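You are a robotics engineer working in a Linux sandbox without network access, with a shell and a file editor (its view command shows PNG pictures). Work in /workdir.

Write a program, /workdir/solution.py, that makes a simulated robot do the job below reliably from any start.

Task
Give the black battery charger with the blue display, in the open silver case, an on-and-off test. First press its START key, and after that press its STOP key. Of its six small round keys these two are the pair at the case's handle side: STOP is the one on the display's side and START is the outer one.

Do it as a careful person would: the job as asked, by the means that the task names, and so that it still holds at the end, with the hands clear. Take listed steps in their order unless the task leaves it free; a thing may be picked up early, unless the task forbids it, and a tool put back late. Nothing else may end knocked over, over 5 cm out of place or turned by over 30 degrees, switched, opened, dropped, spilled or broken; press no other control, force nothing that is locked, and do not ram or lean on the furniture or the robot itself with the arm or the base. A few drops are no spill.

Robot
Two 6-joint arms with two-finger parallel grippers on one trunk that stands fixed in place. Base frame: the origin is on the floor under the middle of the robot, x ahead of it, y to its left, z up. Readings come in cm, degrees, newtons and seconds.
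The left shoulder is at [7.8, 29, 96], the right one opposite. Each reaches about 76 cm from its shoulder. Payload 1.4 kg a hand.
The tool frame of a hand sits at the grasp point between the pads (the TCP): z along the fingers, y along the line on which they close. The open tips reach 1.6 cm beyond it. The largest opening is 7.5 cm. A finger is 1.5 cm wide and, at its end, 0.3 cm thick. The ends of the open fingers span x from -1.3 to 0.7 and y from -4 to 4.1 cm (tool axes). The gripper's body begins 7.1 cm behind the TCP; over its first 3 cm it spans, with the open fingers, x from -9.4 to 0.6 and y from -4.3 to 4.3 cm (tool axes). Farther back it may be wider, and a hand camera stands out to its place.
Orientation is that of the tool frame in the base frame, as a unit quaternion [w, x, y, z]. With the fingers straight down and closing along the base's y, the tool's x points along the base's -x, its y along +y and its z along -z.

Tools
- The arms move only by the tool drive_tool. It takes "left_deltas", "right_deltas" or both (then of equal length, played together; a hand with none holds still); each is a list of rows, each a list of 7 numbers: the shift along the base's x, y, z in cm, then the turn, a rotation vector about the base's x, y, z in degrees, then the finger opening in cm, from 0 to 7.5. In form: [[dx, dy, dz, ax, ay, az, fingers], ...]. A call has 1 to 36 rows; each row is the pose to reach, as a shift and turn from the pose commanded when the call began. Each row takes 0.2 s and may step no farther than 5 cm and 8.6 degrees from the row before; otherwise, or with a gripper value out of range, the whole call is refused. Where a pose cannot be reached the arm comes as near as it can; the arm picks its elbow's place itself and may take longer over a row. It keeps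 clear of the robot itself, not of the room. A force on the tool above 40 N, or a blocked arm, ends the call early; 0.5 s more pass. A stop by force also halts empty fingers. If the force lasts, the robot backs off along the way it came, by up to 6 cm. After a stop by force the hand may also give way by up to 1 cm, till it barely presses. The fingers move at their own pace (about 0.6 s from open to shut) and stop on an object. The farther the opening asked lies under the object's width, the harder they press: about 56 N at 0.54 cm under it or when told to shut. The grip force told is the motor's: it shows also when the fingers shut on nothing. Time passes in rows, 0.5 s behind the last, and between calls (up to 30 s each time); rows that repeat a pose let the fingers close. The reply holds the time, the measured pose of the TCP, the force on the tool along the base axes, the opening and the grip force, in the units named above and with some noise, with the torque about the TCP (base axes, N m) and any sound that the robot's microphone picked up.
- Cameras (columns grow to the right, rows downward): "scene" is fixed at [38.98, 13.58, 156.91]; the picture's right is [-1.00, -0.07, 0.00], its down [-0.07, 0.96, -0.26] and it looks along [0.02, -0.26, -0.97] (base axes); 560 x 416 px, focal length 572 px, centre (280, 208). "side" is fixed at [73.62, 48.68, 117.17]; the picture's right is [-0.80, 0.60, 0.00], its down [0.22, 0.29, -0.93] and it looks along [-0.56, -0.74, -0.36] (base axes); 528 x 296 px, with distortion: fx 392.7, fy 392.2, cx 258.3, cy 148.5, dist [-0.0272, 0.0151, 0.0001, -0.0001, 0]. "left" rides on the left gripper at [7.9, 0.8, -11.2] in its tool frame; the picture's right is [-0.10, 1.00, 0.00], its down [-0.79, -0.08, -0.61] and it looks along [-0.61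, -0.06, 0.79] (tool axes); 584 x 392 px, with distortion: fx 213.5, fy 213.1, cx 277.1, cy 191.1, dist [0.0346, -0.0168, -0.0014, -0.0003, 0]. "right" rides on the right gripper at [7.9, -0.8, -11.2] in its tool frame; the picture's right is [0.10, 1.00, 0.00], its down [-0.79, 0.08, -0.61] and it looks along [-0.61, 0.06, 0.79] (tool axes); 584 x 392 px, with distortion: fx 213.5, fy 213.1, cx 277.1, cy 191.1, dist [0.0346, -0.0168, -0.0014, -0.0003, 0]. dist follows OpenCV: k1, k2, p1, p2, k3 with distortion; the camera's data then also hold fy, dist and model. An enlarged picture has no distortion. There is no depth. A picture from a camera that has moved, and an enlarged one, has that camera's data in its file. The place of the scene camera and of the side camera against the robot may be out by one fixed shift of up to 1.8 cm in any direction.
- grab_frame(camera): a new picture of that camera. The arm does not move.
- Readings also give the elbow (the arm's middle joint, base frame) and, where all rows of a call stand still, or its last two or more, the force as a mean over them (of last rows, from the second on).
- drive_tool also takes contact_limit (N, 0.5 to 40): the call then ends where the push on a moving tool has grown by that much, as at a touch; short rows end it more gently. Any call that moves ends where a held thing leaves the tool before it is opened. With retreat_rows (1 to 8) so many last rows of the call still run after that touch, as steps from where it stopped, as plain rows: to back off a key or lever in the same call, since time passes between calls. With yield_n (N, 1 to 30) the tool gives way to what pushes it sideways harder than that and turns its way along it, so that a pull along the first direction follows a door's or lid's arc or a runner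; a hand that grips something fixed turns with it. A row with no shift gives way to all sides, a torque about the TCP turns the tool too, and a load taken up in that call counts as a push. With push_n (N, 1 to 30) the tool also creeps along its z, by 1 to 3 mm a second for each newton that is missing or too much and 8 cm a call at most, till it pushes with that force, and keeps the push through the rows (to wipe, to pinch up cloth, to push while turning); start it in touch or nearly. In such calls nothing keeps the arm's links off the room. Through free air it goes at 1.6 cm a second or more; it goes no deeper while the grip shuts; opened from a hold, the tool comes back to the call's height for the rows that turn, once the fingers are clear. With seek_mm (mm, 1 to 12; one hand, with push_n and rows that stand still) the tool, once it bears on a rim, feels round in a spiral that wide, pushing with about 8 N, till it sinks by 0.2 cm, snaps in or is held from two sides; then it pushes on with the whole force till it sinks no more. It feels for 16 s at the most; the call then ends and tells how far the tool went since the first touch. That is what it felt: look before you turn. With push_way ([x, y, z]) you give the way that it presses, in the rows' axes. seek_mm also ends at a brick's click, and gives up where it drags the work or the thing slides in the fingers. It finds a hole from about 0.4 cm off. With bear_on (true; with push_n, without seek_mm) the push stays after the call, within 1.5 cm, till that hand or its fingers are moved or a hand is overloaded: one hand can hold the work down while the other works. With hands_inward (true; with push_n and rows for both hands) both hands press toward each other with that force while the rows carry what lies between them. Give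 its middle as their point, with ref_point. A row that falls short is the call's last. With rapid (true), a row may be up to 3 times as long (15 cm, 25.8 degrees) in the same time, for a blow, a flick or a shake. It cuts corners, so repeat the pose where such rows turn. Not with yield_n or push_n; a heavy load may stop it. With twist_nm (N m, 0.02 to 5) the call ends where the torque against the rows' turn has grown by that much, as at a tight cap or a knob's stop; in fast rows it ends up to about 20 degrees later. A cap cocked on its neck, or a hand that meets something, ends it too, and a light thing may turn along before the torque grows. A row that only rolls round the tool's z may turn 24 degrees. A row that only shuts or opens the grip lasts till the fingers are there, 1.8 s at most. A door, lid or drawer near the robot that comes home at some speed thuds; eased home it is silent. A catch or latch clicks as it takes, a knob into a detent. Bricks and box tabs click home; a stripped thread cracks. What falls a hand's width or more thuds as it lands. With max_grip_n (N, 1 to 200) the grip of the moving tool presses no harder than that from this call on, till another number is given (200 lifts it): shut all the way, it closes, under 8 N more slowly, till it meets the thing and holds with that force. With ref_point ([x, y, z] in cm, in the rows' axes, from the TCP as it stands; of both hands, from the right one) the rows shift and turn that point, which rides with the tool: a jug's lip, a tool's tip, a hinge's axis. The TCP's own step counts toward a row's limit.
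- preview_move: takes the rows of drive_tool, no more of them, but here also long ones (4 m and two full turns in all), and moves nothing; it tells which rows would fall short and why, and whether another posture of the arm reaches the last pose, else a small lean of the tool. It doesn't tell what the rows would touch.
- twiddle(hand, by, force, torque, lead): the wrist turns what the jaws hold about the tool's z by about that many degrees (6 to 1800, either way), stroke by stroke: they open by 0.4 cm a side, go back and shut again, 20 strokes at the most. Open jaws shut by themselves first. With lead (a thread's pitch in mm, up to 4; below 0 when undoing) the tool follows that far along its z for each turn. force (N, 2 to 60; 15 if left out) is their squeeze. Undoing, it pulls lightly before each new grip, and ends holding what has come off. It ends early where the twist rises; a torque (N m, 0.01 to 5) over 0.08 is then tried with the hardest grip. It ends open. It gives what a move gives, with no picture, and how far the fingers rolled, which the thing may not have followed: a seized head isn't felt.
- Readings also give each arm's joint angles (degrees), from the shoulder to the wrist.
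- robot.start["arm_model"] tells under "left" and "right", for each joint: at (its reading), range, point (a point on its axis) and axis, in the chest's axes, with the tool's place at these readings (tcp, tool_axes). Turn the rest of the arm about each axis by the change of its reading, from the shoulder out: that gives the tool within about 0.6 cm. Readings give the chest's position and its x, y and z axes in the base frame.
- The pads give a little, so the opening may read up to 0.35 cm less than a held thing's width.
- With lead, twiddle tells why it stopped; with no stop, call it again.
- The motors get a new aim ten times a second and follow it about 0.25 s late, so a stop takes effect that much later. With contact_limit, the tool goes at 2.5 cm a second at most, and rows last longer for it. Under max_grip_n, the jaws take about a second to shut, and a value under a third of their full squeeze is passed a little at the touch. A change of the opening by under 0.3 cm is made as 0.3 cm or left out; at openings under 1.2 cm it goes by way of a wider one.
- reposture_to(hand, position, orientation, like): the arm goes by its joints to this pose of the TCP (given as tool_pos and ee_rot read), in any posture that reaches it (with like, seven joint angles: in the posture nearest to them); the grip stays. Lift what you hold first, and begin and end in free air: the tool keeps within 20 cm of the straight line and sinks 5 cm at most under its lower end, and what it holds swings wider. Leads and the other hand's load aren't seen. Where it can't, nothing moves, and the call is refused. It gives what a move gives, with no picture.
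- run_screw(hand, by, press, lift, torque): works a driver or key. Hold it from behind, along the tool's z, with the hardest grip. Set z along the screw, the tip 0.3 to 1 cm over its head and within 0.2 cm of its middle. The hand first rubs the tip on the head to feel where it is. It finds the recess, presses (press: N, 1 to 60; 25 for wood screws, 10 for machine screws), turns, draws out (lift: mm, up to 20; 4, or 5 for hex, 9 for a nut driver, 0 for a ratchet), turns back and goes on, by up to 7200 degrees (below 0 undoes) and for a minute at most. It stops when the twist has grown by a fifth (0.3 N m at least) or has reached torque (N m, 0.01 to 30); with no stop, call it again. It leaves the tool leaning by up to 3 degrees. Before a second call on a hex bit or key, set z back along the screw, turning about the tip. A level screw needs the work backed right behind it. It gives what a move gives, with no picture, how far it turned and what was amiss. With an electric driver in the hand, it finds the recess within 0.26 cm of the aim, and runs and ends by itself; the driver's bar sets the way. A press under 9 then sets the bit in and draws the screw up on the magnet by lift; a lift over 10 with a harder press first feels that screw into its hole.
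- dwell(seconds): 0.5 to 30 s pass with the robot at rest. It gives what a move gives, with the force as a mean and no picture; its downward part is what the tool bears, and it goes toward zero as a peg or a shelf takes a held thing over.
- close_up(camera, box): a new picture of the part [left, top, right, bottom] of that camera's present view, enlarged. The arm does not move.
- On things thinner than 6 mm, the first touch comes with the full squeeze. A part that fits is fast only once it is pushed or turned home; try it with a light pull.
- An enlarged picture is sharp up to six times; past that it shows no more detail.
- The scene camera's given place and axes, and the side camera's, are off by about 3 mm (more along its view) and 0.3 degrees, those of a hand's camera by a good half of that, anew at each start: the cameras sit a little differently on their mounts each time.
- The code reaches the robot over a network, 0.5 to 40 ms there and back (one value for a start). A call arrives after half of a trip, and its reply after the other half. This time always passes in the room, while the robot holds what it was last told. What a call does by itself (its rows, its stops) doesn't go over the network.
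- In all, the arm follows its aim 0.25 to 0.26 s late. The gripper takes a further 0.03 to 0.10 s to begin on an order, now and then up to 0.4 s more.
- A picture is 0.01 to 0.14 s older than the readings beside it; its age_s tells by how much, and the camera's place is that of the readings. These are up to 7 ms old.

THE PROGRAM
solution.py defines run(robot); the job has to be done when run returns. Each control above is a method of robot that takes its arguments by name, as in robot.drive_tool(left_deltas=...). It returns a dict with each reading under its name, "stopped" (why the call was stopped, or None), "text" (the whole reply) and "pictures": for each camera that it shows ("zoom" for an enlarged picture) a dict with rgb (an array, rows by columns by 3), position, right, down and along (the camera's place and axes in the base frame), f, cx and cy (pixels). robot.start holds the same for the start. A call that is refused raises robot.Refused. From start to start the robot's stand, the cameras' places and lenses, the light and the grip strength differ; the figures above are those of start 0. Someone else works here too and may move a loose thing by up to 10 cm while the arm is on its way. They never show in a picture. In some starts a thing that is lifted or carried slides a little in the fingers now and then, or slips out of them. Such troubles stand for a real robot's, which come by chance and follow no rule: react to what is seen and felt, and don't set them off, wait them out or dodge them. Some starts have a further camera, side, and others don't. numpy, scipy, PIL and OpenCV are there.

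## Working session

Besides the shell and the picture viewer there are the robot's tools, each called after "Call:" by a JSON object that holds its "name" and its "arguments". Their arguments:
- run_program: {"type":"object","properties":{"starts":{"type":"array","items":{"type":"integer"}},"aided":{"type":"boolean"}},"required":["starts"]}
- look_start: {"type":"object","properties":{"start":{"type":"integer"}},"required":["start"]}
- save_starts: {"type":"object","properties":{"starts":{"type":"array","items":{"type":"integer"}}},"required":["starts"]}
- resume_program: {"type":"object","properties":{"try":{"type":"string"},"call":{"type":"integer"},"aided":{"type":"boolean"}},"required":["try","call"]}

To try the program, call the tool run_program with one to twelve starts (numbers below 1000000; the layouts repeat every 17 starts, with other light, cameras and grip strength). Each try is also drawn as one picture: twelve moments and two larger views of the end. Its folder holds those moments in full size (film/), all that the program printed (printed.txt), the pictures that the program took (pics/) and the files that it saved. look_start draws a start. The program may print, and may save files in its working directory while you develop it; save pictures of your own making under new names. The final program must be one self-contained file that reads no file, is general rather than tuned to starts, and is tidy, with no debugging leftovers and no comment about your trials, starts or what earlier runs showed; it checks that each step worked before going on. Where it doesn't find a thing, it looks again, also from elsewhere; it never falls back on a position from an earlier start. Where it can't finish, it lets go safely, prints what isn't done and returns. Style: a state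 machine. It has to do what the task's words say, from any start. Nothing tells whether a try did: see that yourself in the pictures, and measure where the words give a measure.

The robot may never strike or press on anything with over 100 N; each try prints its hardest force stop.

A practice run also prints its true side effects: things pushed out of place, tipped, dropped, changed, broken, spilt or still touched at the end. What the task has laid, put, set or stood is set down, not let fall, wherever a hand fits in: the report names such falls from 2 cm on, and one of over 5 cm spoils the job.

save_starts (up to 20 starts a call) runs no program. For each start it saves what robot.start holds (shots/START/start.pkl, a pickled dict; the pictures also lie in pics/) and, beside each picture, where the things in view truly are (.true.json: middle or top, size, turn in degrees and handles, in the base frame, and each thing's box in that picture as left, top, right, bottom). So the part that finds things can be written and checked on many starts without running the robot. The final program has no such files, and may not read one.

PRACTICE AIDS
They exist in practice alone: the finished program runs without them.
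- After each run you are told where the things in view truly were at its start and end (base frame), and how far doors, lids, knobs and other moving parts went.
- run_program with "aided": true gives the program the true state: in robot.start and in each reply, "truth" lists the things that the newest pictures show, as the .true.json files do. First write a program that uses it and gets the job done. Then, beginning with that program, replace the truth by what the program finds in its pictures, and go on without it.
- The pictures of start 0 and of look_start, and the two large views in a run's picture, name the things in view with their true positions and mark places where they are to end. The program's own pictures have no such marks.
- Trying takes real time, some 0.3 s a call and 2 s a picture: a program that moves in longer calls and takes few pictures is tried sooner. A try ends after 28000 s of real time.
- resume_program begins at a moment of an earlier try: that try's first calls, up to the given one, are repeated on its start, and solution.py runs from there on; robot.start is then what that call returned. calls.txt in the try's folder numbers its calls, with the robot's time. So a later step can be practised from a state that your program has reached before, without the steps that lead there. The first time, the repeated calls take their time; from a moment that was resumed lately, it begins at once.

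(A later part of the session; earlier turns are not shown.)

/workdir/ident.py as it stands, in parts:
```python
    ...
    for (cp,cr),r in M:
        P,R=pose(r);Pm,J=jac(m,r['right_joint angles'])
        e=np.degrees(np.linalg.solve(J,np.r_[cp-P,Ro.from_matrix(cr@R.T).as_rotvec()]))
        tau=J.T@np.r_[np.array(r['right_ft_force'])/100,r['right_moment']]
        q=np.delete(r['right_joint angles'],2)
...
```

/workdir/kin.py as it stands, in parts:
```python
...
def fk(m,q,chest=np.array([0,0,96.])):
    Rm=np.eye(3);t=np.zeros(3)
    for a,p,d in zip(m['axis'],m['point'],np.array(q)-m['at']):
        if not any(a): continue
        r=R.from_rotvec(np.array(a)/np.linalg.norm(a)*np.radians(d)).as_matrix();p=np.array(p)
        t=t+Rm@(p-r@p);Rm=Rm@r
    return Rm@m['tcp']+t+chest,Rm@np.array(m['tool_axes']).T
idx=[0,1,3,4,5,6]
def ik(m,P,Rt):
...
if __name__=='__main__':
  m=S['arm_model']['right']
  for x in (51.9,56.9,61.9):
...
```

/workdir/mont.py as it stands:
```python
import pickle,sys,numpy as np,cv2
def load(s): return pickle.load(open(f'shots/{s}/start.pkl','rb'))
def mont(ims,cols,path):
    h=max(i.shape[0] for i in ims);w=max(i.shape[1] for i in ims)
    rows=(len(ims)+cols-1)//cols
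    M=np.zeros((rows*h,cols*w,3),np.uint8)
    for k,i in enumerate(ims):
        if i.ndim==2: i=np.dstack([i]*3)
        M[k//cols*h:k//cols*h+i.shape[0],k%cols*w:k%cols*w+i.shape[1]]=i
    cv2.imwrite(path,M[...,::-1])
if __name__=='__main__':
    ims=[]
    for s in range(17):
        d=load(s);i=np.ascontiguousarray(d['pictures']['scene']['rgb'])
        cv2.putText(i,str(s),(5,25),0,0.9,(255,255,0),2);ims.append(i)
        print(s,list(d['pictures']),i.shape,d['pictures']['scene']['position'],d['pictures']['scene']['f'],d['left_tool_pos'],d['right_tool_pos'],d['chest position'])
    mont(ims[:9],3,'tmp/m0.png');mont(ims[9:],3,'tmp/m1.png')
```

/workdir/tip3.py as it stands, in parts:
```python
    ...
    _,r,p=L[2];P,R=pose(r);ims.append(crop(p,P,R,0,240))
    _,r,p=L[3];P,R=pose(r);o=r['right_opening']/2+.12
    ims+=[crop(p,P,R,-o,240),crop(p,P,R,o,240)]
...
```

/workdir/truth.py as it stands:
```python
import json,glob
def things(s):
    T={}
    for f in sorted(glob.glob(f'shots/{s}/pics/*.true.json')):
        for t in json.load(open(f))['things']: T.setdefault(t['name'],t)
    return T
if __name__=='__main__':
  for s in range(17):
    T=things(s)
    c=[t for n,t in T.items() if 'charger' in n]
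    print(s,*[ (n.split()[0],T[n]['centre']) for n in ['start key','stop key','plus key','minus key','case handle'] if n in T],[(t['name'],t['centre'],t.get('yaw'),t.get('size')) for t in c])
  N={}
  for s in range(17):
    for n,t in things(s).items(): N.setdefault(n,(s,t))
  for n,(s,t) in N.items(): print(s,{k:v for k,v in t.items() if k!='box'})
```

View /workdir/tmp/a.png

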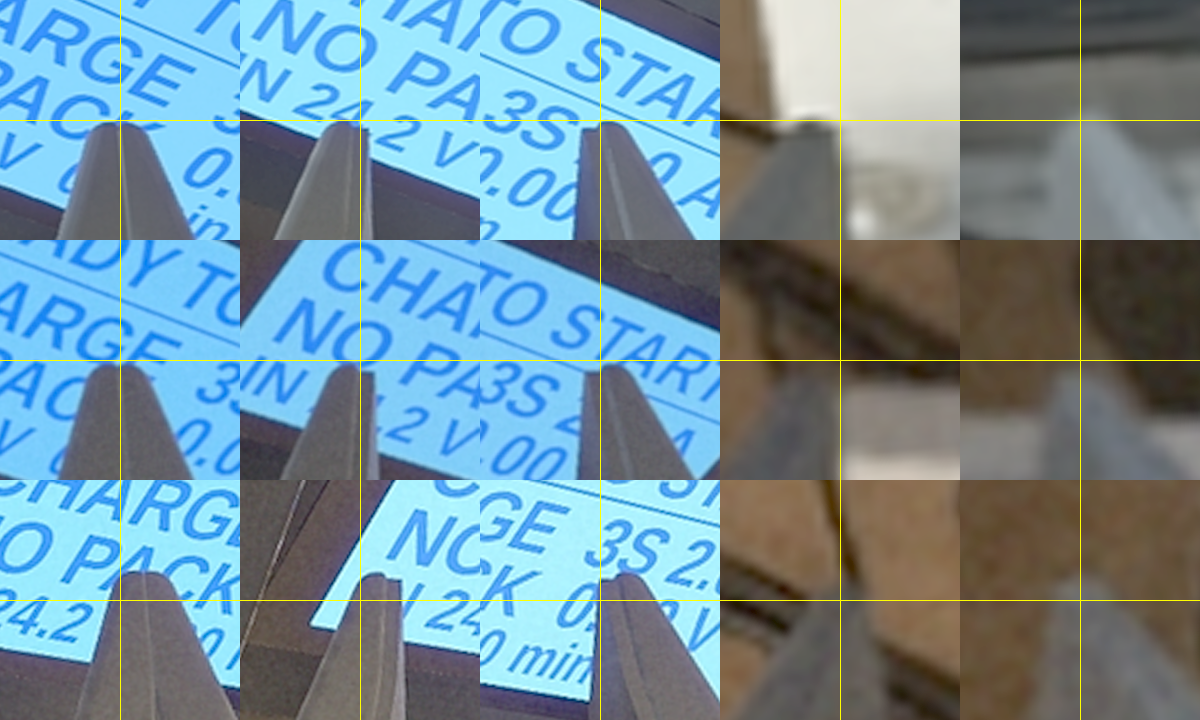

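```bash
cd /workdir; cat > solution.py <<'E'
"""On-and-off test of the battery charger: press START, then STOP.

The keypad is located from the blue display and the rings of the six keys. One
hand, with shut fingers, is steered onto each key by its own camera, and the
top line of the display tells whether the charger has taken the press.
Lengths are in cm, forces in N, angles in degrees unless a name says otherwise.
"""
import cv2
import numpy as np
from scipy.ndimage import map_coordinates
from scipy.optimize import least_squares
from scipy.spatial.transform import Rotation

# Keypad frame: origin on top of START, x along the rows of keys away from the
# case's handle, y toward the display, z up.
KEYS = np.array([[x, y, 0.0] for x in (0.0, 3.1, 6.2) for y in (0.0, 2.0)])
KEY_PLACE = {"START": KEYS[0], "STOP": KEYS[1]}
RING_RADIUS = 0.56
DISPLAY = np.array([[-0.91, 3.88, -0.02], [7.11, 3.88, -0.02],
                    [7.11, 7.18, 0.90], [-0.91, 7.18, 0.90]])

# Tool frame: the middle of the shut fingers' flat end, and the corner of it
# that stands out in the hand camera's picture.
TIP = np.array([-0.1, 0.0, 1.55])
TIP_CORNER = np.array([0.42, 0.0, 1.5])
TIP_HALF_THICKNESS = 0.2

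# Give of the six joints: stiffness in N m per radian, and the lag by friction.
JOINT_STIFFNESS = np.array([80.0, 80.0, 80.0, 10.0, 10.0, 10.0])
JOINT_LAG = np.array([0.0, 0.8, 0.8, 0.7, 0.0, 0.0])
JOINT_MARGIN = 25.0

UP = np.array([0.0, 0.0, 1.0])
VIEW_HEIGHT = 9.0
CLEAR_HEIGHT = 3.5
HOVER_HEIGHT = 0.8
AIM_TOLERANCE = 0.12
PRESS_FORCES = (6.0, 8.0, 11.0)
SAME_TEXT = 0.7
MAX_RECOVERIES = 4

# Shifts of the hands (ahead, outward, up) and their lean, for further looks.
LOOKOUTS = (((-3, 14, 2), 0), ((8, 10, 1), 15), ((8, -2, 1), 15), ((8, 22, 1), 15))


class Trouble(Exception):
    """A step did not work out."""


def unit(v):
    return v / np.linalg.norm(v)


def turn(axis, degrees):
    return Rotation.from_euler(axis, degrees, degrees=True).as_matrix()


def turn_between(target, present):
    return Rotation.from_matrix(target @ present.T).as_rotvec(degrees=True)


# ---------------------------------------------------------------- pictures

def camera_axes(pic):
    return np.array([pic["right"], pic["down"], pic["along"]], float)


def project(pic, points):
    c = (np.asarray(points, float) - pic["position"]) @ camera_axes(pic).T
    x, y = c[..., 0] / c[..., 2], c[..., 1] / c[..., 2]
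    if pic.get("dist") is not None:
        k1, k2, p1, p2, k3 = pic["dist"]
        r2 = x * x + y * y
        gain = 1 + r2 * (k1 + r2 * (k2 + r2 * k3))
        x, y = (x * gain + 2 * p1 * x * y + p2 * (r2 + 2 * x * x),
                y * gain + 2 * p2 * x * y + p1 * (r2 + 2 * y * y))
    return np.stack([pic["cx"] + pic["f"] * x,
                     pic["cy"] + pic.get("fy", pic["f"]) * y], -1)


def sample(pic, points):
    """The picture's colours at a grid of points in space."""
    uv = project(pic, points).astype(np.float32)
    return cv2.remap(pic["rgb"].astype(np.float32), uv[..., 0], uv[..., 1],
                     cv2.INTER_LINEAR, borderMode=cv2.BORDER_REPLICATE)


def lit_blue(rgb):
    return (rgb[..., 2] - rgb[..., 0] > 60) & (rgb[..., 2] > 150)


def blue_patches(pic):
    """Outlines of the largest bright blue patches, the largest first."""
    smooth = cv2.GaussianBlur(pic["rgb"], (0, 0), 0.8).astype(np.float32)
    outlines, _ = cv2.findContours(lit_blue(smooth).astype(np.uint8),
                                   cv2.RETR_EXTERNAL, cv2.CHAIN_APPROX_NONE)
    outlines = sorted(outlines, key=cv2.contourArea, reverse=True)[:4]
    return [cv2.convexHull(o) for o in outlines if cv2.contourArea(o) > 60]


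def sharp_corners(pic, hull):
    """The four corners of a blue patch, from lines fitted to its edges."""
    if len(hull) < 4:
        return None
    quad = cv2.approxPolyN(hull, 4).reshape(-1, 2).astype(np.float32)
    if cv2.contourArea(quad, True) > 0:
        quad = quad[::-1]
    light = pic["rgb"][..., 1:].astype(np.float32).sum(2)
    across = np.arange(-8, 4.01, 0.25)
    lines = []
    for a, b in zip(quad, np.roll(quad, -1, 0)):
        outward = unit(np.array([a[1] - b[1], b[0] - a[0]]))
        along = a + np.linspace(0.1, 0.9, 30)[:, None] * (b - a)
        grid = along[:, None] + across[None, :, None] * outward
        values = map_coordinates(light, [grid[..., 1], grid[..., 0]], order=1, mode="nearest")
        fall = cv2.GaussianBlur(-np.gradient(values, axis=1), (19, 1), 3)
        edge = along + across[fall.argmax(1)][:, None] * outward
        dx, dy, x, y = cv2.fitLine(edge.astype(np.float32), cv2.DIST_HUBER, 0.5, 0.01, 0.01).ravel()
        lines.append([dy, -dx, dx * y - dy * x])
    corners = np.cross(np.roll(lines, 1, 0), lines).astype(float)
    if np.abs(corners[:, 2]).min() < 0.1:
        return None
    return corners[:, :2] / corners[:, 2:]


class Keypad:
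    """The keypad's pose in the base frame, as one picture shows it."""

    def __init__(self, pic, axes, origin):
        self.pic, self.axes, self.origin = pic, axes, origin
        self.rings = 0

    def to_base(self, points):
        return np.asarray(points) @ self.axes.T + self.origin

    def to_keypad(self, point):
        return self.axes.T @ (point - self.origin)

    def fit(self, points, pixels, level_within):
        """Fit the pose to model points seen at pixels; gives the misfit in pixels."""
        def pose(x):
            return Rotation.from_rotvec(x[:3]).as_matrix() @ self.axes, self.origin + x[3:]

        def misfit(x):
            axes, origin = pose(x)
            return np.r_[(project(self.pic, points @ axes.T + origin) - pixels).ravel(),
                         np.degrees(axes[:2, 2]) / level_within]

        best = least_squares(misfit, np.zeros(6), x_scale=[0.05] * 3 + [1] * 3, max_nfev=30)
        self.axes, self.origin = pose(best.x)
        return np.sqrt(np.mean(best.fun[:-2] ** 2))

    def find_ring(self, key, reach):
        """The pixel of a key's middle, sought near its expected place, or None."""
        per_cm, half = 40, 28
        steps = np.arange(-half, half + 1) / per_cm
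        off_ring = np.hypot(*np.meshgrid(steps, steps)) - RING_RADIUS
        ring = np.exp(-0.5 * (off_ring / 0.04) ** 2).astype(np.float32)
        band = (np.abs(off_ring) < 0.12).astype(np.float32)
        spare = round(reach * per_cm)
        steps = np.arange(-half - spare, half + spare + 1) / per_cm
        x, y = np.meshgrid(steps, steps)
        patch = sample(self.pic, self.to_base(key + np.dstack([x, y, 0 * x]))).mean(2)
        score = cv2.matchTemplate(patch, ring, cv2.TM_CCOEFF_NORMED, mask=band)
        score = np.nan_to_num(score, posinf=0, neginf=0)
        row, col = np.unravel_index(score.argmax(), score.shape)
        if score[row, col] < 0.62 or min(row, col) == 0 or max(row, col) == 2 * spare:
            return None
        peak = [(a - c) / min(2 * (a - 2 * b + c), -1e-6)
                for a, b, c in (score[row, col - 1:col + 2], score[row - 1:row + 2, col])]
        shift = (np.array([col, row]) + peak - spare) / per_cm
        return project(self.pic, self.to_base(key + np.r_[shift, 0]))

    def headline(self):
        """The display's top line, straightened."""
        right, down = np.meshgrid(np.linspace(0.02, 0.98, 160), np.linspace(0.04, 0.22, 14))
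        points = (DISPLAY[3] + right[..., None] * (DISPLAY[2] - DISPLAY[3])
                  + down[..., None] * (DISPLAY[0] - DISPLAY[3]))
        text = sample(self.pic, self.to_base(points))[..., :2].sum(2)
        return cv2.GaussianBlur(text, (0, 0), 0.8)


def keypad_at(pic, corners):
    """The keypad whose display has these corners, if key rings bear it out."""
    rays = np.c_[(corners - [pic["cx"], pic["cy"]]) / pic["f"], np.ones(4)] @ camera_axes(pic)
    if rays[:, 2].max() > -0.1:
        return None
    level = rays / -rays[:, 2:]
    edge = level[1] - level[0]
    drop = (DISPLAY[1, 0] - DISPLAY[0, 0]) / np.linalg.norm(edge)
    axes = turn("z", np.degrees(np.arctan2(edge[1], edge[0])))
    pad = Keypad(pic, axes, pic["position"] + drop * level[0] - axes @ DISPLAY[0])
    size = np.linalg.norm(corners[2] - corners[0])
    if pad.fit(DISPLAY, corners, 1.0) > 0.04 * size:
        return None
    for reach in (0.9, 0.25):
        found = [(key, pad.find_ring(key, reach)) for key in KEYS]
        found = [(key, pixel) for key, pixel in found if pixel is not None]
        if len(found) < 2:
            return None
        keys, pixels = zip(*found)
        misfit = pad.fit(np.r_[DISPLAY, keys], np.r_[corners, pixels], 5.0)
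    pad.rings = len(found)
    return pad if misfit < 0.005 * size else None


def find_keypad(pic):
    """The keypad in an enlarged picture, or None."""
    for hull in blue_patches(pic):
        corners = sharp_corners(pic, hull)
        for first in range(4 if corners is not None else 0):
            pad = keypad_at(pic, np.roll(corners, first, 0))
            if pad is not None:
                return pad
    return None


def likeness(text, other):
    """How alike two headlines are: near 1 for the same words."""
    return float(cv2.matchTemplate(text, other[1:-1, 3:-3], cv2.TM_CCOEFF_NORMED).max())


# -------------------------------------------------------------------- arms

class Arm:
    """One arm: its kinematics, its camera's mount and its moves."""

    def __init__(self, robot, name):
        self.robot, self.name = robot, name
        self.reading = robot.start
        model = robot.start["arm_model"][name]
        chest = np.array(robot.start["chest axes"], float).T
        chest_place = np.array(robot.start["chest position"], float)
        self.moving = [i for i, axis in enumerate(model["axis"]) if any(axis)]
        self.joint_axes = [unit(chest @ model["axis"][i]) for i in self.moving]
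        self.joint_points = [chest @ model["point"][i] + chest_place for i in self.moving]
        self.model_angles = np.array(model["at"])[self.moving]
        self.limits = np.array(model["range"])[self.moving]
        self.model_tool = (chest @ model["tcp"] + chest_place, chest @ np.array(model["tool_axes"]).T)
        self.shoulder = self.joint_points[0]
        self.outward = np.sign(self.shoulder[1])
        self.home = self.pose()
        self.lens = robot.start["pictures"][name]
        place, axes = self.home
        self.mount = (axes.T @ (self.lens["position"] - place), camera_axes(self.lens) @ axes)
        self.tip_error = np.zeros(3)

    def pose(self):
        w, x, y, z = self.reading[self.name + "_ee_rot"]
        return (np.array(self.reading[self.name + "_tool_pos"], float),
                Rotation.from_quat([x, y, z, w]).as_matrix())

    def angles(self):
        return np.array(self.reading[self.name + "_joint angles"], float)[self.moving]

    def camera(self):
        """The hand camera's data at the last reading."""
        place, axes = self.pose()
        right, down, along = self.mount[1] @ axes.T
        return dict(self.lens, position=place + axes @ self.mount[0],
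                    right=right, down=down, along=along)

    def tool_in(self, pic):
        """The tool's pose that goes with a picture of the hand camera."""
        axes = camera_axes(pic).T @ self.mount[1]
        return pic["position"] - axes @ self.mount[0], axes

    def tip_in(self, pic):
        """The lowest edge of the shut fingers' end, as that picture would show it."""
        place, axes = self.tool_in(pic)
        edge = np.array([0, -np.sign(axes[2, 1]) * TIP_HALF_THICKNESS, 0])
        return place + axes @ (TIP + edge + self.tip_error)

    def kinematics(self, angles):
        """The TCP's place and axes, and its cm and degrees per degree of each joint."""
        rot, shift, joints = np.eye(3), np.zeros(3), []
        for axis, point, change in zip(self.joint_axes, self.joint_points, angles - self.model_angles):
            joints.append((rot @ axis, rot @ point + shift))
            step = Rotation.from_rotvec(axis * change, degrees=True).as_matrix()
            shift = shift + rot @ (point - step @ point)
            rot = rot @ step
        place = rot @ self.model_tool[0] + shift
        jacobian = np.array([np.r_[np.radians(np.cross(a, place - p)), a] for a, p in joints]).T
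        return place, rot @ self.model_tool[1], jacobian

    def reaches(self, place, axes):
        """Whether the pose is reached with every joint well off its ends."""
        def misfit(angles):
            at, at_axes, _ = self.kinematics(angles)
            return np.r_[at - place, turn_between(at_axes, axes)]

        low, high = self.limits[:, 0] + JOINT_MARGIN, self.limits[:, 1] - JOINT_MARGIN
        best = least_squares(misfit, np.clip(self.angles(), low + 1, high - 1),
                             jac=lambda angles: self.kinematics(angles)[2],
                             bounds=(low, high), max_nfev=30)
        return np.abs(best.fun).max() < 0.05

    def give(self, force):
        """How far the command must lie beyond a held tip for it to press with this force."""
        jacobian = self.kinematics(self.angles())[2]
        torques = np.degrees(jacobian[:3].T @ force) / 100
        return jacobian @ np.degrees(torques / JOINT_STIFFNESS)

    def slack(self, way):
        """The command that friction swallows when the tool reverses to go this way."""
        jacobian = self.kinematics(self.angles())[2]
        rates = np.linalg.solve(jacobian, np.r_[way, 0, 0, 0])
        signs = np.sign(rates)
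        signs[1] = -np.sign(way @ UP)
        return jacobian @ (2 * JOINT_LAG * signs)

    def drive(self, waypoints, opening=0.0, pace=2.0):
        """Go through waypoints: shifts and turns from the commanded pose."""
        rows, last = [], np.zeros(6)
        for point in waypoints:
            step = point - last
            count = int(max(np.linalg.norm(step[:3]) / pace, np.linalg.norm(step[3:]) / 6)) + 1
            rows += [[*map(float, last + step * (i + 1) / count), opening] for i in range(count)]
            last = point
        self.reading = self.robot.drive_tool(**{self.name + "_deltas": rows})
        if self.reading["stopped"]:
            raise Trouble(f"the {self.name} arm was stopped: {self.reading['stopped']}")

    def shift(self, by):
        self.drive([np.r_[by, 0, 0, 0]])

    def grip(self, opening):
        self.drive([np.zeros(6)] * 5, opening)

    def go_to(self, place, axes, within=1.5):
        for _ in range(5):
            at, at_axes = self.pose()
            way = np.r_[place - at, turn_between(axes, at_axes)]
            if np.linalg.norm(way[:3]) < within and np.linalg.norm(way[3:]) < 3:
                return
            self.drive([way, way], pace=2.5)
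        if np.linalg.norm(place - self.pose()[0]) > 2:
            raise Trouble(f"the {self.name} hand does not get to its place")

    def rise_to(self, height):
        at, axes = self.pose()
        if at[2] < height:
            self.go_to(np.r_[at[:2], height], axes)

    def stand_by(self, shift, lean):
        ahead, outward, up = shift
        place, axes = self.home
        self.go_to(place + [ahead, outward * self.outward, up], turn("y", -lean) @ axes)


# --------------------------------------------------------------------- job

class ChargerTest:
    """The state machine. Each state returns the next one, or None at the end."""

    def __init__(self, robot):
        self.robot = robot
        self.arms = [Arm(robot, "right"), Arm(robot, "left")]
        self.arm = None
        self.hand_axes = None
        self.pad = None
        self.idle_text = None
        self.to_press = ["START", "STOP"]
        self.unconfirmed = []
        self.presses = 0
        self.clicked = False
        self.recoveries = 0

    def run(self):
        state = self.survey
        while state is not None:
            try:
                state = state()
            except (Trouble, self.robot.Refused) as trouble:
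                print(f"{state.__name__}: {trouble}")
                self.recoveries += 1
                if state == self.withdraw:
                    state = None
                else:
                    state = self.recover if self.recoveries <= MAX_RECOVERIES else self.withdraw
        self.report()

    # -- looking

    def enlarge(self, camera, pixels, margin):
        height, width = self.robot.start["pictures"][camera]["rgb"].shape[:2]
        low = np.clip(pixels.min(0) - margin, 0, [width - 24, height - 24])
        high = np.clip(pixels.max(0) + margin, low + 24, [width, height])
        box = [int(v) for v in (*low, *high)]
        return self.robot.close_up(camera=camera, box=box)["pictures"]["zoom"]

    def search(self, camera):
        """Seek the keypad in a camera's whole view."""
        pic = self.robot.grab_frame(camera=camera)["pictures"][camera]
        for hull in blue_patches(pic):
            pixels = hull.reshape(-1, 2)
            pad = find_keypad(self.enlarge(camera, pixels, 0.8 * np.ptp(pixels, axis=0).max() + 8))
            if pad is not None and pad.rings >= 3:
                return pad
        return None

    def look(self):
        """Measure the keypad anew with the working hand's camera."""
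        pixels = project(self.arm.camera(), self.pad.to_base(np.r_[KEYS, DISPLAY]))
        pad = find_keypad(self.enlarge(self.arm.name, pixels, 24)) or self.search(self.arm.name)
        if pad is None:
            raise Trouble("the hand camera does not show the keypad")
        self.pad = pad

    def tip_over_key(self):
        return self.pad.to_keypad(self.arm.tip_in(self.pad.pic)) - KEY_PLACE[self.to_press[0]]

    def shows_idle(self):
        print("DBG like", round(likeness(self.pad.headline(), self.idle_text), 2))
        return likeness(self.pad.headline(), self.idle_text) > SAME_TEXT

    def finger_shadow(self):
        """What the fingers hide of the lit display, on a grid across the line of sight."""
        corner = TIP_CORNER - self.arm.mount[0]
        sideways = np.array([0.0, 1.0, 0.0])
        upward = unit(np.cross(sideways, corner))
        across, up = np.meshgrid(np.arange(-1.8, 1.801, 0.01), np.arange(0.7, -1.0, -0.01))
        grid = TIP_CORNER + across[..., None] * sideways + up[..., None] * upward
        place, axes = self.arm.pose()
        pic = self.enlarge(self.arm.name, project(self.arm.camera(), place + grid[::169, ::360].reshape(-1, 3) @ axes.T), 25)
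        place, axes = self.arm.tool_in(pic)
        blue = sample(pic, place + grid @ axes.T)[..., 2]
        return blue < np.percentile(blue, [3, 90]).mean(), grid

    def measure_tip(self):
        """Where the fingers' end truly lies, against where the camera's mount puts it."""
        dark, grid = self.finger_shadow()
        middle = dark.shape[1] // 2
        near = dark[:, middle - 70:middle + 71]
        rows = [r for r in range(1, len(dark) - 30)
                if not near[r - 1].any() and near[r:r + 30].any(1).all()]
        if not rows:
            return None
        row = rows[-1] + 15
        columns = middle - 70 + np.flatnonzero(near[row])
        if not 30 < len(columns) < 70 or np.ptp(columns) > 70:
            return None
        column = round(columns.mean())
        sight = grid[rows[-1], column] - self.arm.mount[0]
        self.arm.grip(2.0)
        opening = self.arm.reading[self.arm.name + "_opening"]
        dark, _ = self.finger_shadow()
        self.arm.grip(0.0)
        band = dark[row - 4:row + 5]
        sides = [0.01 * np.median(side.argmax(1)) for side in (band[:, column:], band[:, column - 1::-1])]
        scale = opening / max(sum(sides), 0.1)
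        print("DBG tip", grid[rows[-1], column] - TIP_CORNER, len(columns), sides, opening, (scale - 1) * 15)
        if abs(sides[0] - sides[1]) > 0.2 or abs(scale - 1) > 0.07:
            scale = 1.0
        return self.arm.mount[0] + scale * sight - TIP_CORNER

    # -- planning

    def choose_hand(self):
        """The hand and its axes: as upright as reach allows, the camera over the display."""
        toward_display = self.pad.axes[:, 1]
        keys = self.pad.to_base(list(KEY_PLACE.values()))
        for arm in sorted(self.arms, key=lambda a: a.shoulder @ toward_display):
            radial = keys.mean(0) - arm.shoulder
            heading = turn("z", np.degrees(np.arctan2(radial[1], radial[0])))
            roll = turn("z", -90 * np.sign(np.cross(radial, toward_display)[2]))
            for lean in range(14, 47, 2):
                axes = heading @ turn("y", -lean) @ roll @ np.diag([-1.0, 1.0, -1.0])
                if all(arm.reaches(key + height * UP - axes @ TIP, axes)
                       for height in (VIEW_HEIGHT, 0) for key in keys):
                    print("DBG", arm.name, "lean", lean, self.pad.origin.round(2))
                    return arm, axes
        raise Trouble("the keys are out of reach")

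    # -- states

    def survey(self):
        """Find the keypad; if it is hidden, move the hands and look again."""
        cameras = [c for c in ("scene", "side", "right", "left") if c in self.robot.start["pictures"]]
        for lookout in (None, *LOOKOUTS):
            for arm in self.arms if lookout else ():
                arm.stand_by(*lookout)
            for camera in cameras:
                pad = self.search(camera)
                if pad is not None:
                    self.pad = pad
                    return self.approach
        print("survey: the charger's keypad is nowhere to be seen")
        return self.withdraw

    def approach(self):
        """Bring one hand over the keys, with the other out of its way."""
        self.arm, self.hand_axes = self.choose_hand()
        for other in self.arms:
            if other is not self.arm:
                other.stand_by(*LOOKOUTS[0])
        self.arm.go_to(self.pad.origin + VIEW_HEIGHT * UP - self.hand_axes @ TIP, self.hand_axes)
        self.look()
        if self.idle_text is None:
            self.idle_text = self.pad.headline()
        return self.calibrate

    def calibrate(self):
        """Hold the fingers before the lit display to find their end in the picture."""
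        sight = self.hand_axes @ unit(TIP_CORNER - self.arm.mount[0])
        for height in (6.0, 5.0, 7.0):
            corner = self.pad.to_base(DISPLAY.mean(0)) + sight * height / sight[2] * -1 * -1
            self.arm.go_to(corner - self.hand_axes @ TIP_CORNER, self.hand_axes, within=0.3)
            error = self.measure_tip()
            self.arm.go_to(self.pad.origin + 6 * UP - self.hand_axes @ TIP, self.hand_axes)
            if error is not None:
                self.arm.tip_error = error
                return self.aim
            self.look()
        raise Trouble("the fingers' end cannot be made out")

    def aim(self):
        """Sink step by step to just above the key, correcting by the hand camera."""
        for step in range(20):
            self.look()
            tip = self.tip_over_key()
            miss = np.hypot(*tip[:2])
            print("DBG aim", tip.round(2), self.pad.rings, self.pad.origin.round(2))
            if miss < AIM_TOLERANCE * (1 + step / 12) and tip[2] < HOVER_HEIGHT + 0.3:
                return self.press
            needed = min(HOVER_HEIGHT + 2 * miss, CLEAR_HEIGHT + 1.5)
            if tip[2] < 0.5 * needed:
                self.arm.shift((needed - tip[2] + 1) * UP)
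                continue
            height = min(max(needed, 0.5 * tip[2]), max(tip[2], HOVER_HEIGHT) if miss < 1 else np.inf)
            self.arm.shift(self.pad.axes @ (height * UP - tip))
        raise Trouble(f"the fingers do not settle over {self.to_press[0]}")

    def press(self):
        """One stroke: down onto the key, load it, unload it and lift straight off."""
        normal = self.pad.axes[:, 2]
        touch = np.r_[-(self.tip_over_key()[2] + 0.2) * normal, 0, 0, 0]
        loaded = touch + self.arm.give(-PRESS_FORCES[self.presses] * normal)
        unloaded = touch + self.arm.slack(normal)
        clear = unloaded + np.r_[CLEAR_HEIGHT * normal, 0, 0, 0]
        self.presses += 1
        p0 = self.arm.pose()[0]
        self.arm.drive([touch, touch, loaded, loaded], pace=1.5)
        self.look(); r = self.arm.reading
        print("DBG loaded", (loaded - touch).round(2), (self.arm.pose()[0] - p0).round(2), self.tip_over_key().round(2), r[self.arm.name + "_ft_force"], r.get("heard"), self.shows_idle())
        self.arm.drive([touch - loaded, unloaded - loaded], pace=1.5)
        self.look(); r = self.arm.reading
        print("DBG unloaded", (unloaded - touch).round(2), self.tip_over_key().round(2), r[self.arm.name + "_ft_force"], r.get("heard"))
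        self.arm.drive([clear - unloaded], pace=1.5)
        self.clicked |= "click" in str(self.arm.reading.get("heard"))
        return self.check

    def check(self):
        """START takes the display off its idle line, and STOP brings that line back."""
        key = self.to_press[0]
        self.look()
        print("DBG after", self.tip_over_key().round(2), self.arm.reading.get("heard"))
        if self.shows_idle() != (key == "STOP"):
            if self.presses < len(PRESS_FORCES):
                return self.aim
            if not self.clicked:
                return self.withdraw
            self.unconfirmed.append(key)
        self.to_press.pop(0)
        self.presses, self.clicked = 0, False
        if key == "START":
            self.robot.dwell(seconds=30); self.robot.dwell(seconds=30); self.look(); self.shows_idle()
        return self.aim if self.to_press else self.withdraw

    def recover(self):
        """Get clear of the case and start over from a fresh look."""
        self.go_home()
        return self.survey

    def withdraw(self):
        self.go_home()

    def go_home(self):
        if self.arm is not None:
            self.arm.rise_to(self.pad.origin[2] + VIEW_HEIGHT)
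            self.arm.go_to(*self.arm.home)

    def report(self):
        for key in self.to_press:
            print(f"Not done: {key} has not been pressed.")
        for key in self.unconfirmed:
            print(f"Not confirmed: {key} clicked, but the display did not answer as expected.")
        if not self.to_press and not self.unconfirmed:
            print("Done: START and then STOP were pressed, and the display answered to both.")


def run(robot):
    ChargerTest(robot).run()
E
cat > off1.py <<'E'
import pickle,time,numpy as np
from solution import *
from mont import load,mont
from truth import things
np.set_printoptions(suppress=True,precision=2,linewidth=200)
ref=None;ims=[]
for run in ['003_start0','003_start1','003_start2','005_start3','005_start4','005_start8','004_start2']:
    for k,(tag,r,p) in enumerate(pickle.load(open(f'runs/{run}/log.pkl','rb'))):
        if tag not in('scene','hand') or 'dist' in p or p['f']==571.5: continue
        t=time.time();pad=find_keypad(p)
        if pad is None: print(run,k,tag,None);continue
        h=pad.headline()
        if ref is None: ref=h
        if k in(0,5,8,11,14,15,21): print(run,k,tag,pad.origin,pad.rings,round(likeness(h,ref),2),round(time.time()-t,2));ims.append(cv2.normalize(h,None,0,255,cv2.NORM_MINMAX).astype(np.uint8))
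mont(ims,4,'tmp/a.png')
class Rb: pass
import kin
for s in range(17):
    rb=Rb();rb.start=load(s);J=ChargerTest(rb)
    J.pad=Keypad(None,np.eye(3),np.array(things(s)['start key']['centre'])+[0,0,.2])
    t=time.time();arm,ax=J.choose_hand();t=time.time()-t
    P0,R0=arm.home;P1=J.pad.origin+9*UP-ax@TIP;w=turn_between(ax,R0)
    Q=np.array([np.r_[kin.ik(rb.start['arm_model']['right'],P0+(P1-P0)*a,Rotation.from_rotvec(w*a,degrees=True).as_matrix()@R0)] for a in np.linspace(0,1,8)])
    print(s,round(t,2),Q.min(0),Q.max(0))
E
python3 off1.py
```

```text
003_start0 0 scene [52.57 -1.87 81.65] 6 1.0 0.12
003_start0 5 hand [51.58 -2.29 80.22] 6 1.0 0.11
003_start0 8 hand [51.74 -2.38 80.26] 6 1.0 0.12
003_start0 11 hand [51.85 -2.43 80.22] 5 1.0 0.11
003_start1 0 scene [56.71 -2.24 80.95] 6 1.0 0.15
003_start1 5 hand [57.12 -1.42 80.7 ] 6 0.99 0.12
003_start1 8 hand [57.19 -1.55 80.68] 6 0.99 0.13
003_start1 11 hand [57.18 -1.66 80.73] 5 0.99 0.12
003_start2 0 scene [62.18 -2.32 80.89] 6 1.0 0.15
003_start2 5 hand [62.12 -1.75 80.51] 6 0.98 0.14
003_start2 8 hand [62.03 -1.61 80.54] 5 0.98 0.13
003_start2 11 hand [61.87 -1.53 80.4 ] 6 0.98 0.13
005_start3 0 scene [51.61 -2.46 81.08] 6 1.0 0.07
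005_start4 0 scene [56.46 -2.15 81.39] 6 0.99 0.13
005_start8 0 scene [61.69 -1.33 81.32] 6 0.99 0.19
004_start2 5 hand [61.99 -1.43 80.49] 6 0.97 0.13
004_start2 8 hand [61.98 -1.42 80.46] 6 0.97 0.12
004_start2 11 hand [62.04 -1.56 80.45] 5 0.97 0.13
004_start2 14 hand [62.01 -1.51 80.38] 6 0.33 0.12
004_start2 15 hand [62.06 -1.53 80.6 ] 6 0.34 0.13
004_start2 21 hand [61.91 -1.36 80.58] 3 0.96 0.13
DBG right lean 18 [51.9 -2.  80.4]
0 0.06 [25.56 11.77 59.49 56.81 86.68 28.72  0.  ] [28.95 45.8  88.2  79.94 90.31 84.21  0.  ]
DBG right lean 22 [56.9 -2.  80.4]
1 0.06 [19.05 17.2  44.24 58.84 85.31 18.93  0.  ] [23.91 55.02 88.17 74.38 90.33 84.66  0.  ]
DBG right lean 30 [61.9 -2.  80.4]
2 0.13 [17.64 16.09 38.23 51.8  83.47 18.09  0.  ] [21.88 60.08 89.65 74.15 90.4  85.2   0.  ]
DBG right lean 18 [51.9 -2.  80.4]
3 0.06 [26.17 17.92 59.48 56.81 86.62 32.21  0.  ] [32.33 45.81 80.39 81.45 89.61 84.22  0.  ]
DBG right lean 22 [56.9 -2.  80.4]
4 0.07 [23.73 13.97 44.25 58.84 86.01 29.92  0.  ] [30.15 55.   86.73 78.99 90.18 84.67  0.  ]
DBG right lean 30 [61.9 -2.  80.4]
5 0.14 [21.26 10.26 38.19 51.83 84.35 27.42  0.  ] [27.54 60.1  82.44 85.87 90.23 85.19  0.  ]
DBG right lean 18 [51.9 -2.  80.4]
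6 0.07 [25.56 11.63 59.51 56.8  86.68 28.7   0.  ] [28.94 45.79 95.21 72.92 90.27 84.21  0.  ]
DBG right lean 22 [56.9 -2.  80.4]
7 0.08 [23.75 14.18 44.28 58.73 85.81 30.29  0.  ] [30.39 54.99 92.05 73.58 89.7  84.65  0.  ]
DBG right lean 30 [61.9 -2.  80.4]
8 0.14 [21.75 14.86 38.25 51.74 84.35 30.64  0.  ] [30.75 60.07 91.02 73.38 89.65 85.2   0.  ]
DBG right lean 18 [51.9 -2.  80.4]
9 0.07 [25.82 14.07 59.49 56.8  86.44 29.89  0.  ] [30.23 45.81 92.39 74.19 89.76 84.21  0.  ]
DBG right lean 22 [56.9 -2.  80.4]
10 0.08 [23.88 15.97 44.18 58.87 86.14 31.21  0.  ] [31.32 55.04 89.62 74.17 90.27 84.69  0.  ]
DBG right lean 30 [61.9 -2.  80.4]
11 0.13 [21.72 14.73 38.31 51.77 84.29 30.33  0.  ] [30.57 60.04 91.37 73.73 89.71 85.2   0.  ]
DBG right lean 18 [51.9 -2.  80.4]
12 0.06 [25.35 10.73 59.48 56.8  86.38 28.05  0.  ] [28.28 45.82 96.38 72.89 89.74 84.2   0.  ]
DBG right lean 22 [56.9 -2.  80.4]
13 0.07 [23.84 16.14 44.2  58.87 85.93 31.04  0.  ] [31.38 55.03 89.8  74.72 90.   84.66  0.  ]
DBG right lean 30 [61.9 -2.  80.4]
14 0.14 [21.88 18.14 38.23 51.8  84.78 32.5   0.  ] [32.62 60.08 86.71 74.76 90.25 85.19  0.  ]
DBG right lean 22 [56.9 -2.  80.4]
15 0.07 [23.13  9.84 44.26 58.83 85.76 26.97  0.  ] [27.2  55.01 82.59 88.   90.35 84.66  0.06]
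DBG right lean 30 [61.9 -2.  80.4]
16 0.15 [21.1   9.05 38.27 51.77 84.15 27.16  0.  ] [27.27 60.07 91.91 79.61 90.36 85.17  0.  ]
```

View /workdir/tmp/a.png

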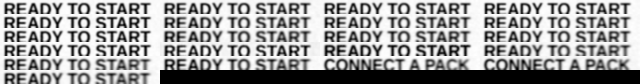

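```bash
cd /workdir; sed -i 's| \* -1 \* -1||; s|^LOOKOUTS = .*|LOOKOUTS = (((-3, 14, 0), 8), ((8, 10, 0), 15), ((8, -1, 0), 15), ((8, 22, 0), 15))|' solution.py; cat > off2.py <<'E'
from solution import *
from mont import load
import kin
np.set_printoptions(suppress=True,precision=1,linewidth=200)
class Rb: pass
W=[]
for s in range(17):
    rb=Rb();rb.start=load(s);J=ChargerTest(rb)
    for arm in J.arms:
        W.append([np.r_[kin.ik(rb.start['arm_model'][arm.name],arm.home[0]+[a,o*arm.outward,u],turn('y',-l)@arm.home[1])] for (a,o,u),l in LOOKOUTS])
W=np.array(W);print(W.min(0),W.max(0))
E
python3 off2.py
```

```text
[[ -6.8 -12.5 102.4  64.4  89.4  -6.7   0. ]
 [  1.1   5.7  84.9  57.9  90.6   1.1   0. ]
 [ 17.9  13.3  73.1  60.8  95.   17.3   0. ]
 [-17.2   7.1  83.6  58.   85.9 -16.6   0. ]] [[ 14.2  -0.8 117.6  81.2  92.3  13.7   0. ]
 [ 17.   16.6 100.1  73.6  94.6  16.    0. ]
 [ 32.2  24.7  90.4  76.7  98.4  31.    0. ]
 [ -2.9  20.   99.2  73.8  89.4  -3.1   0. ]]
```

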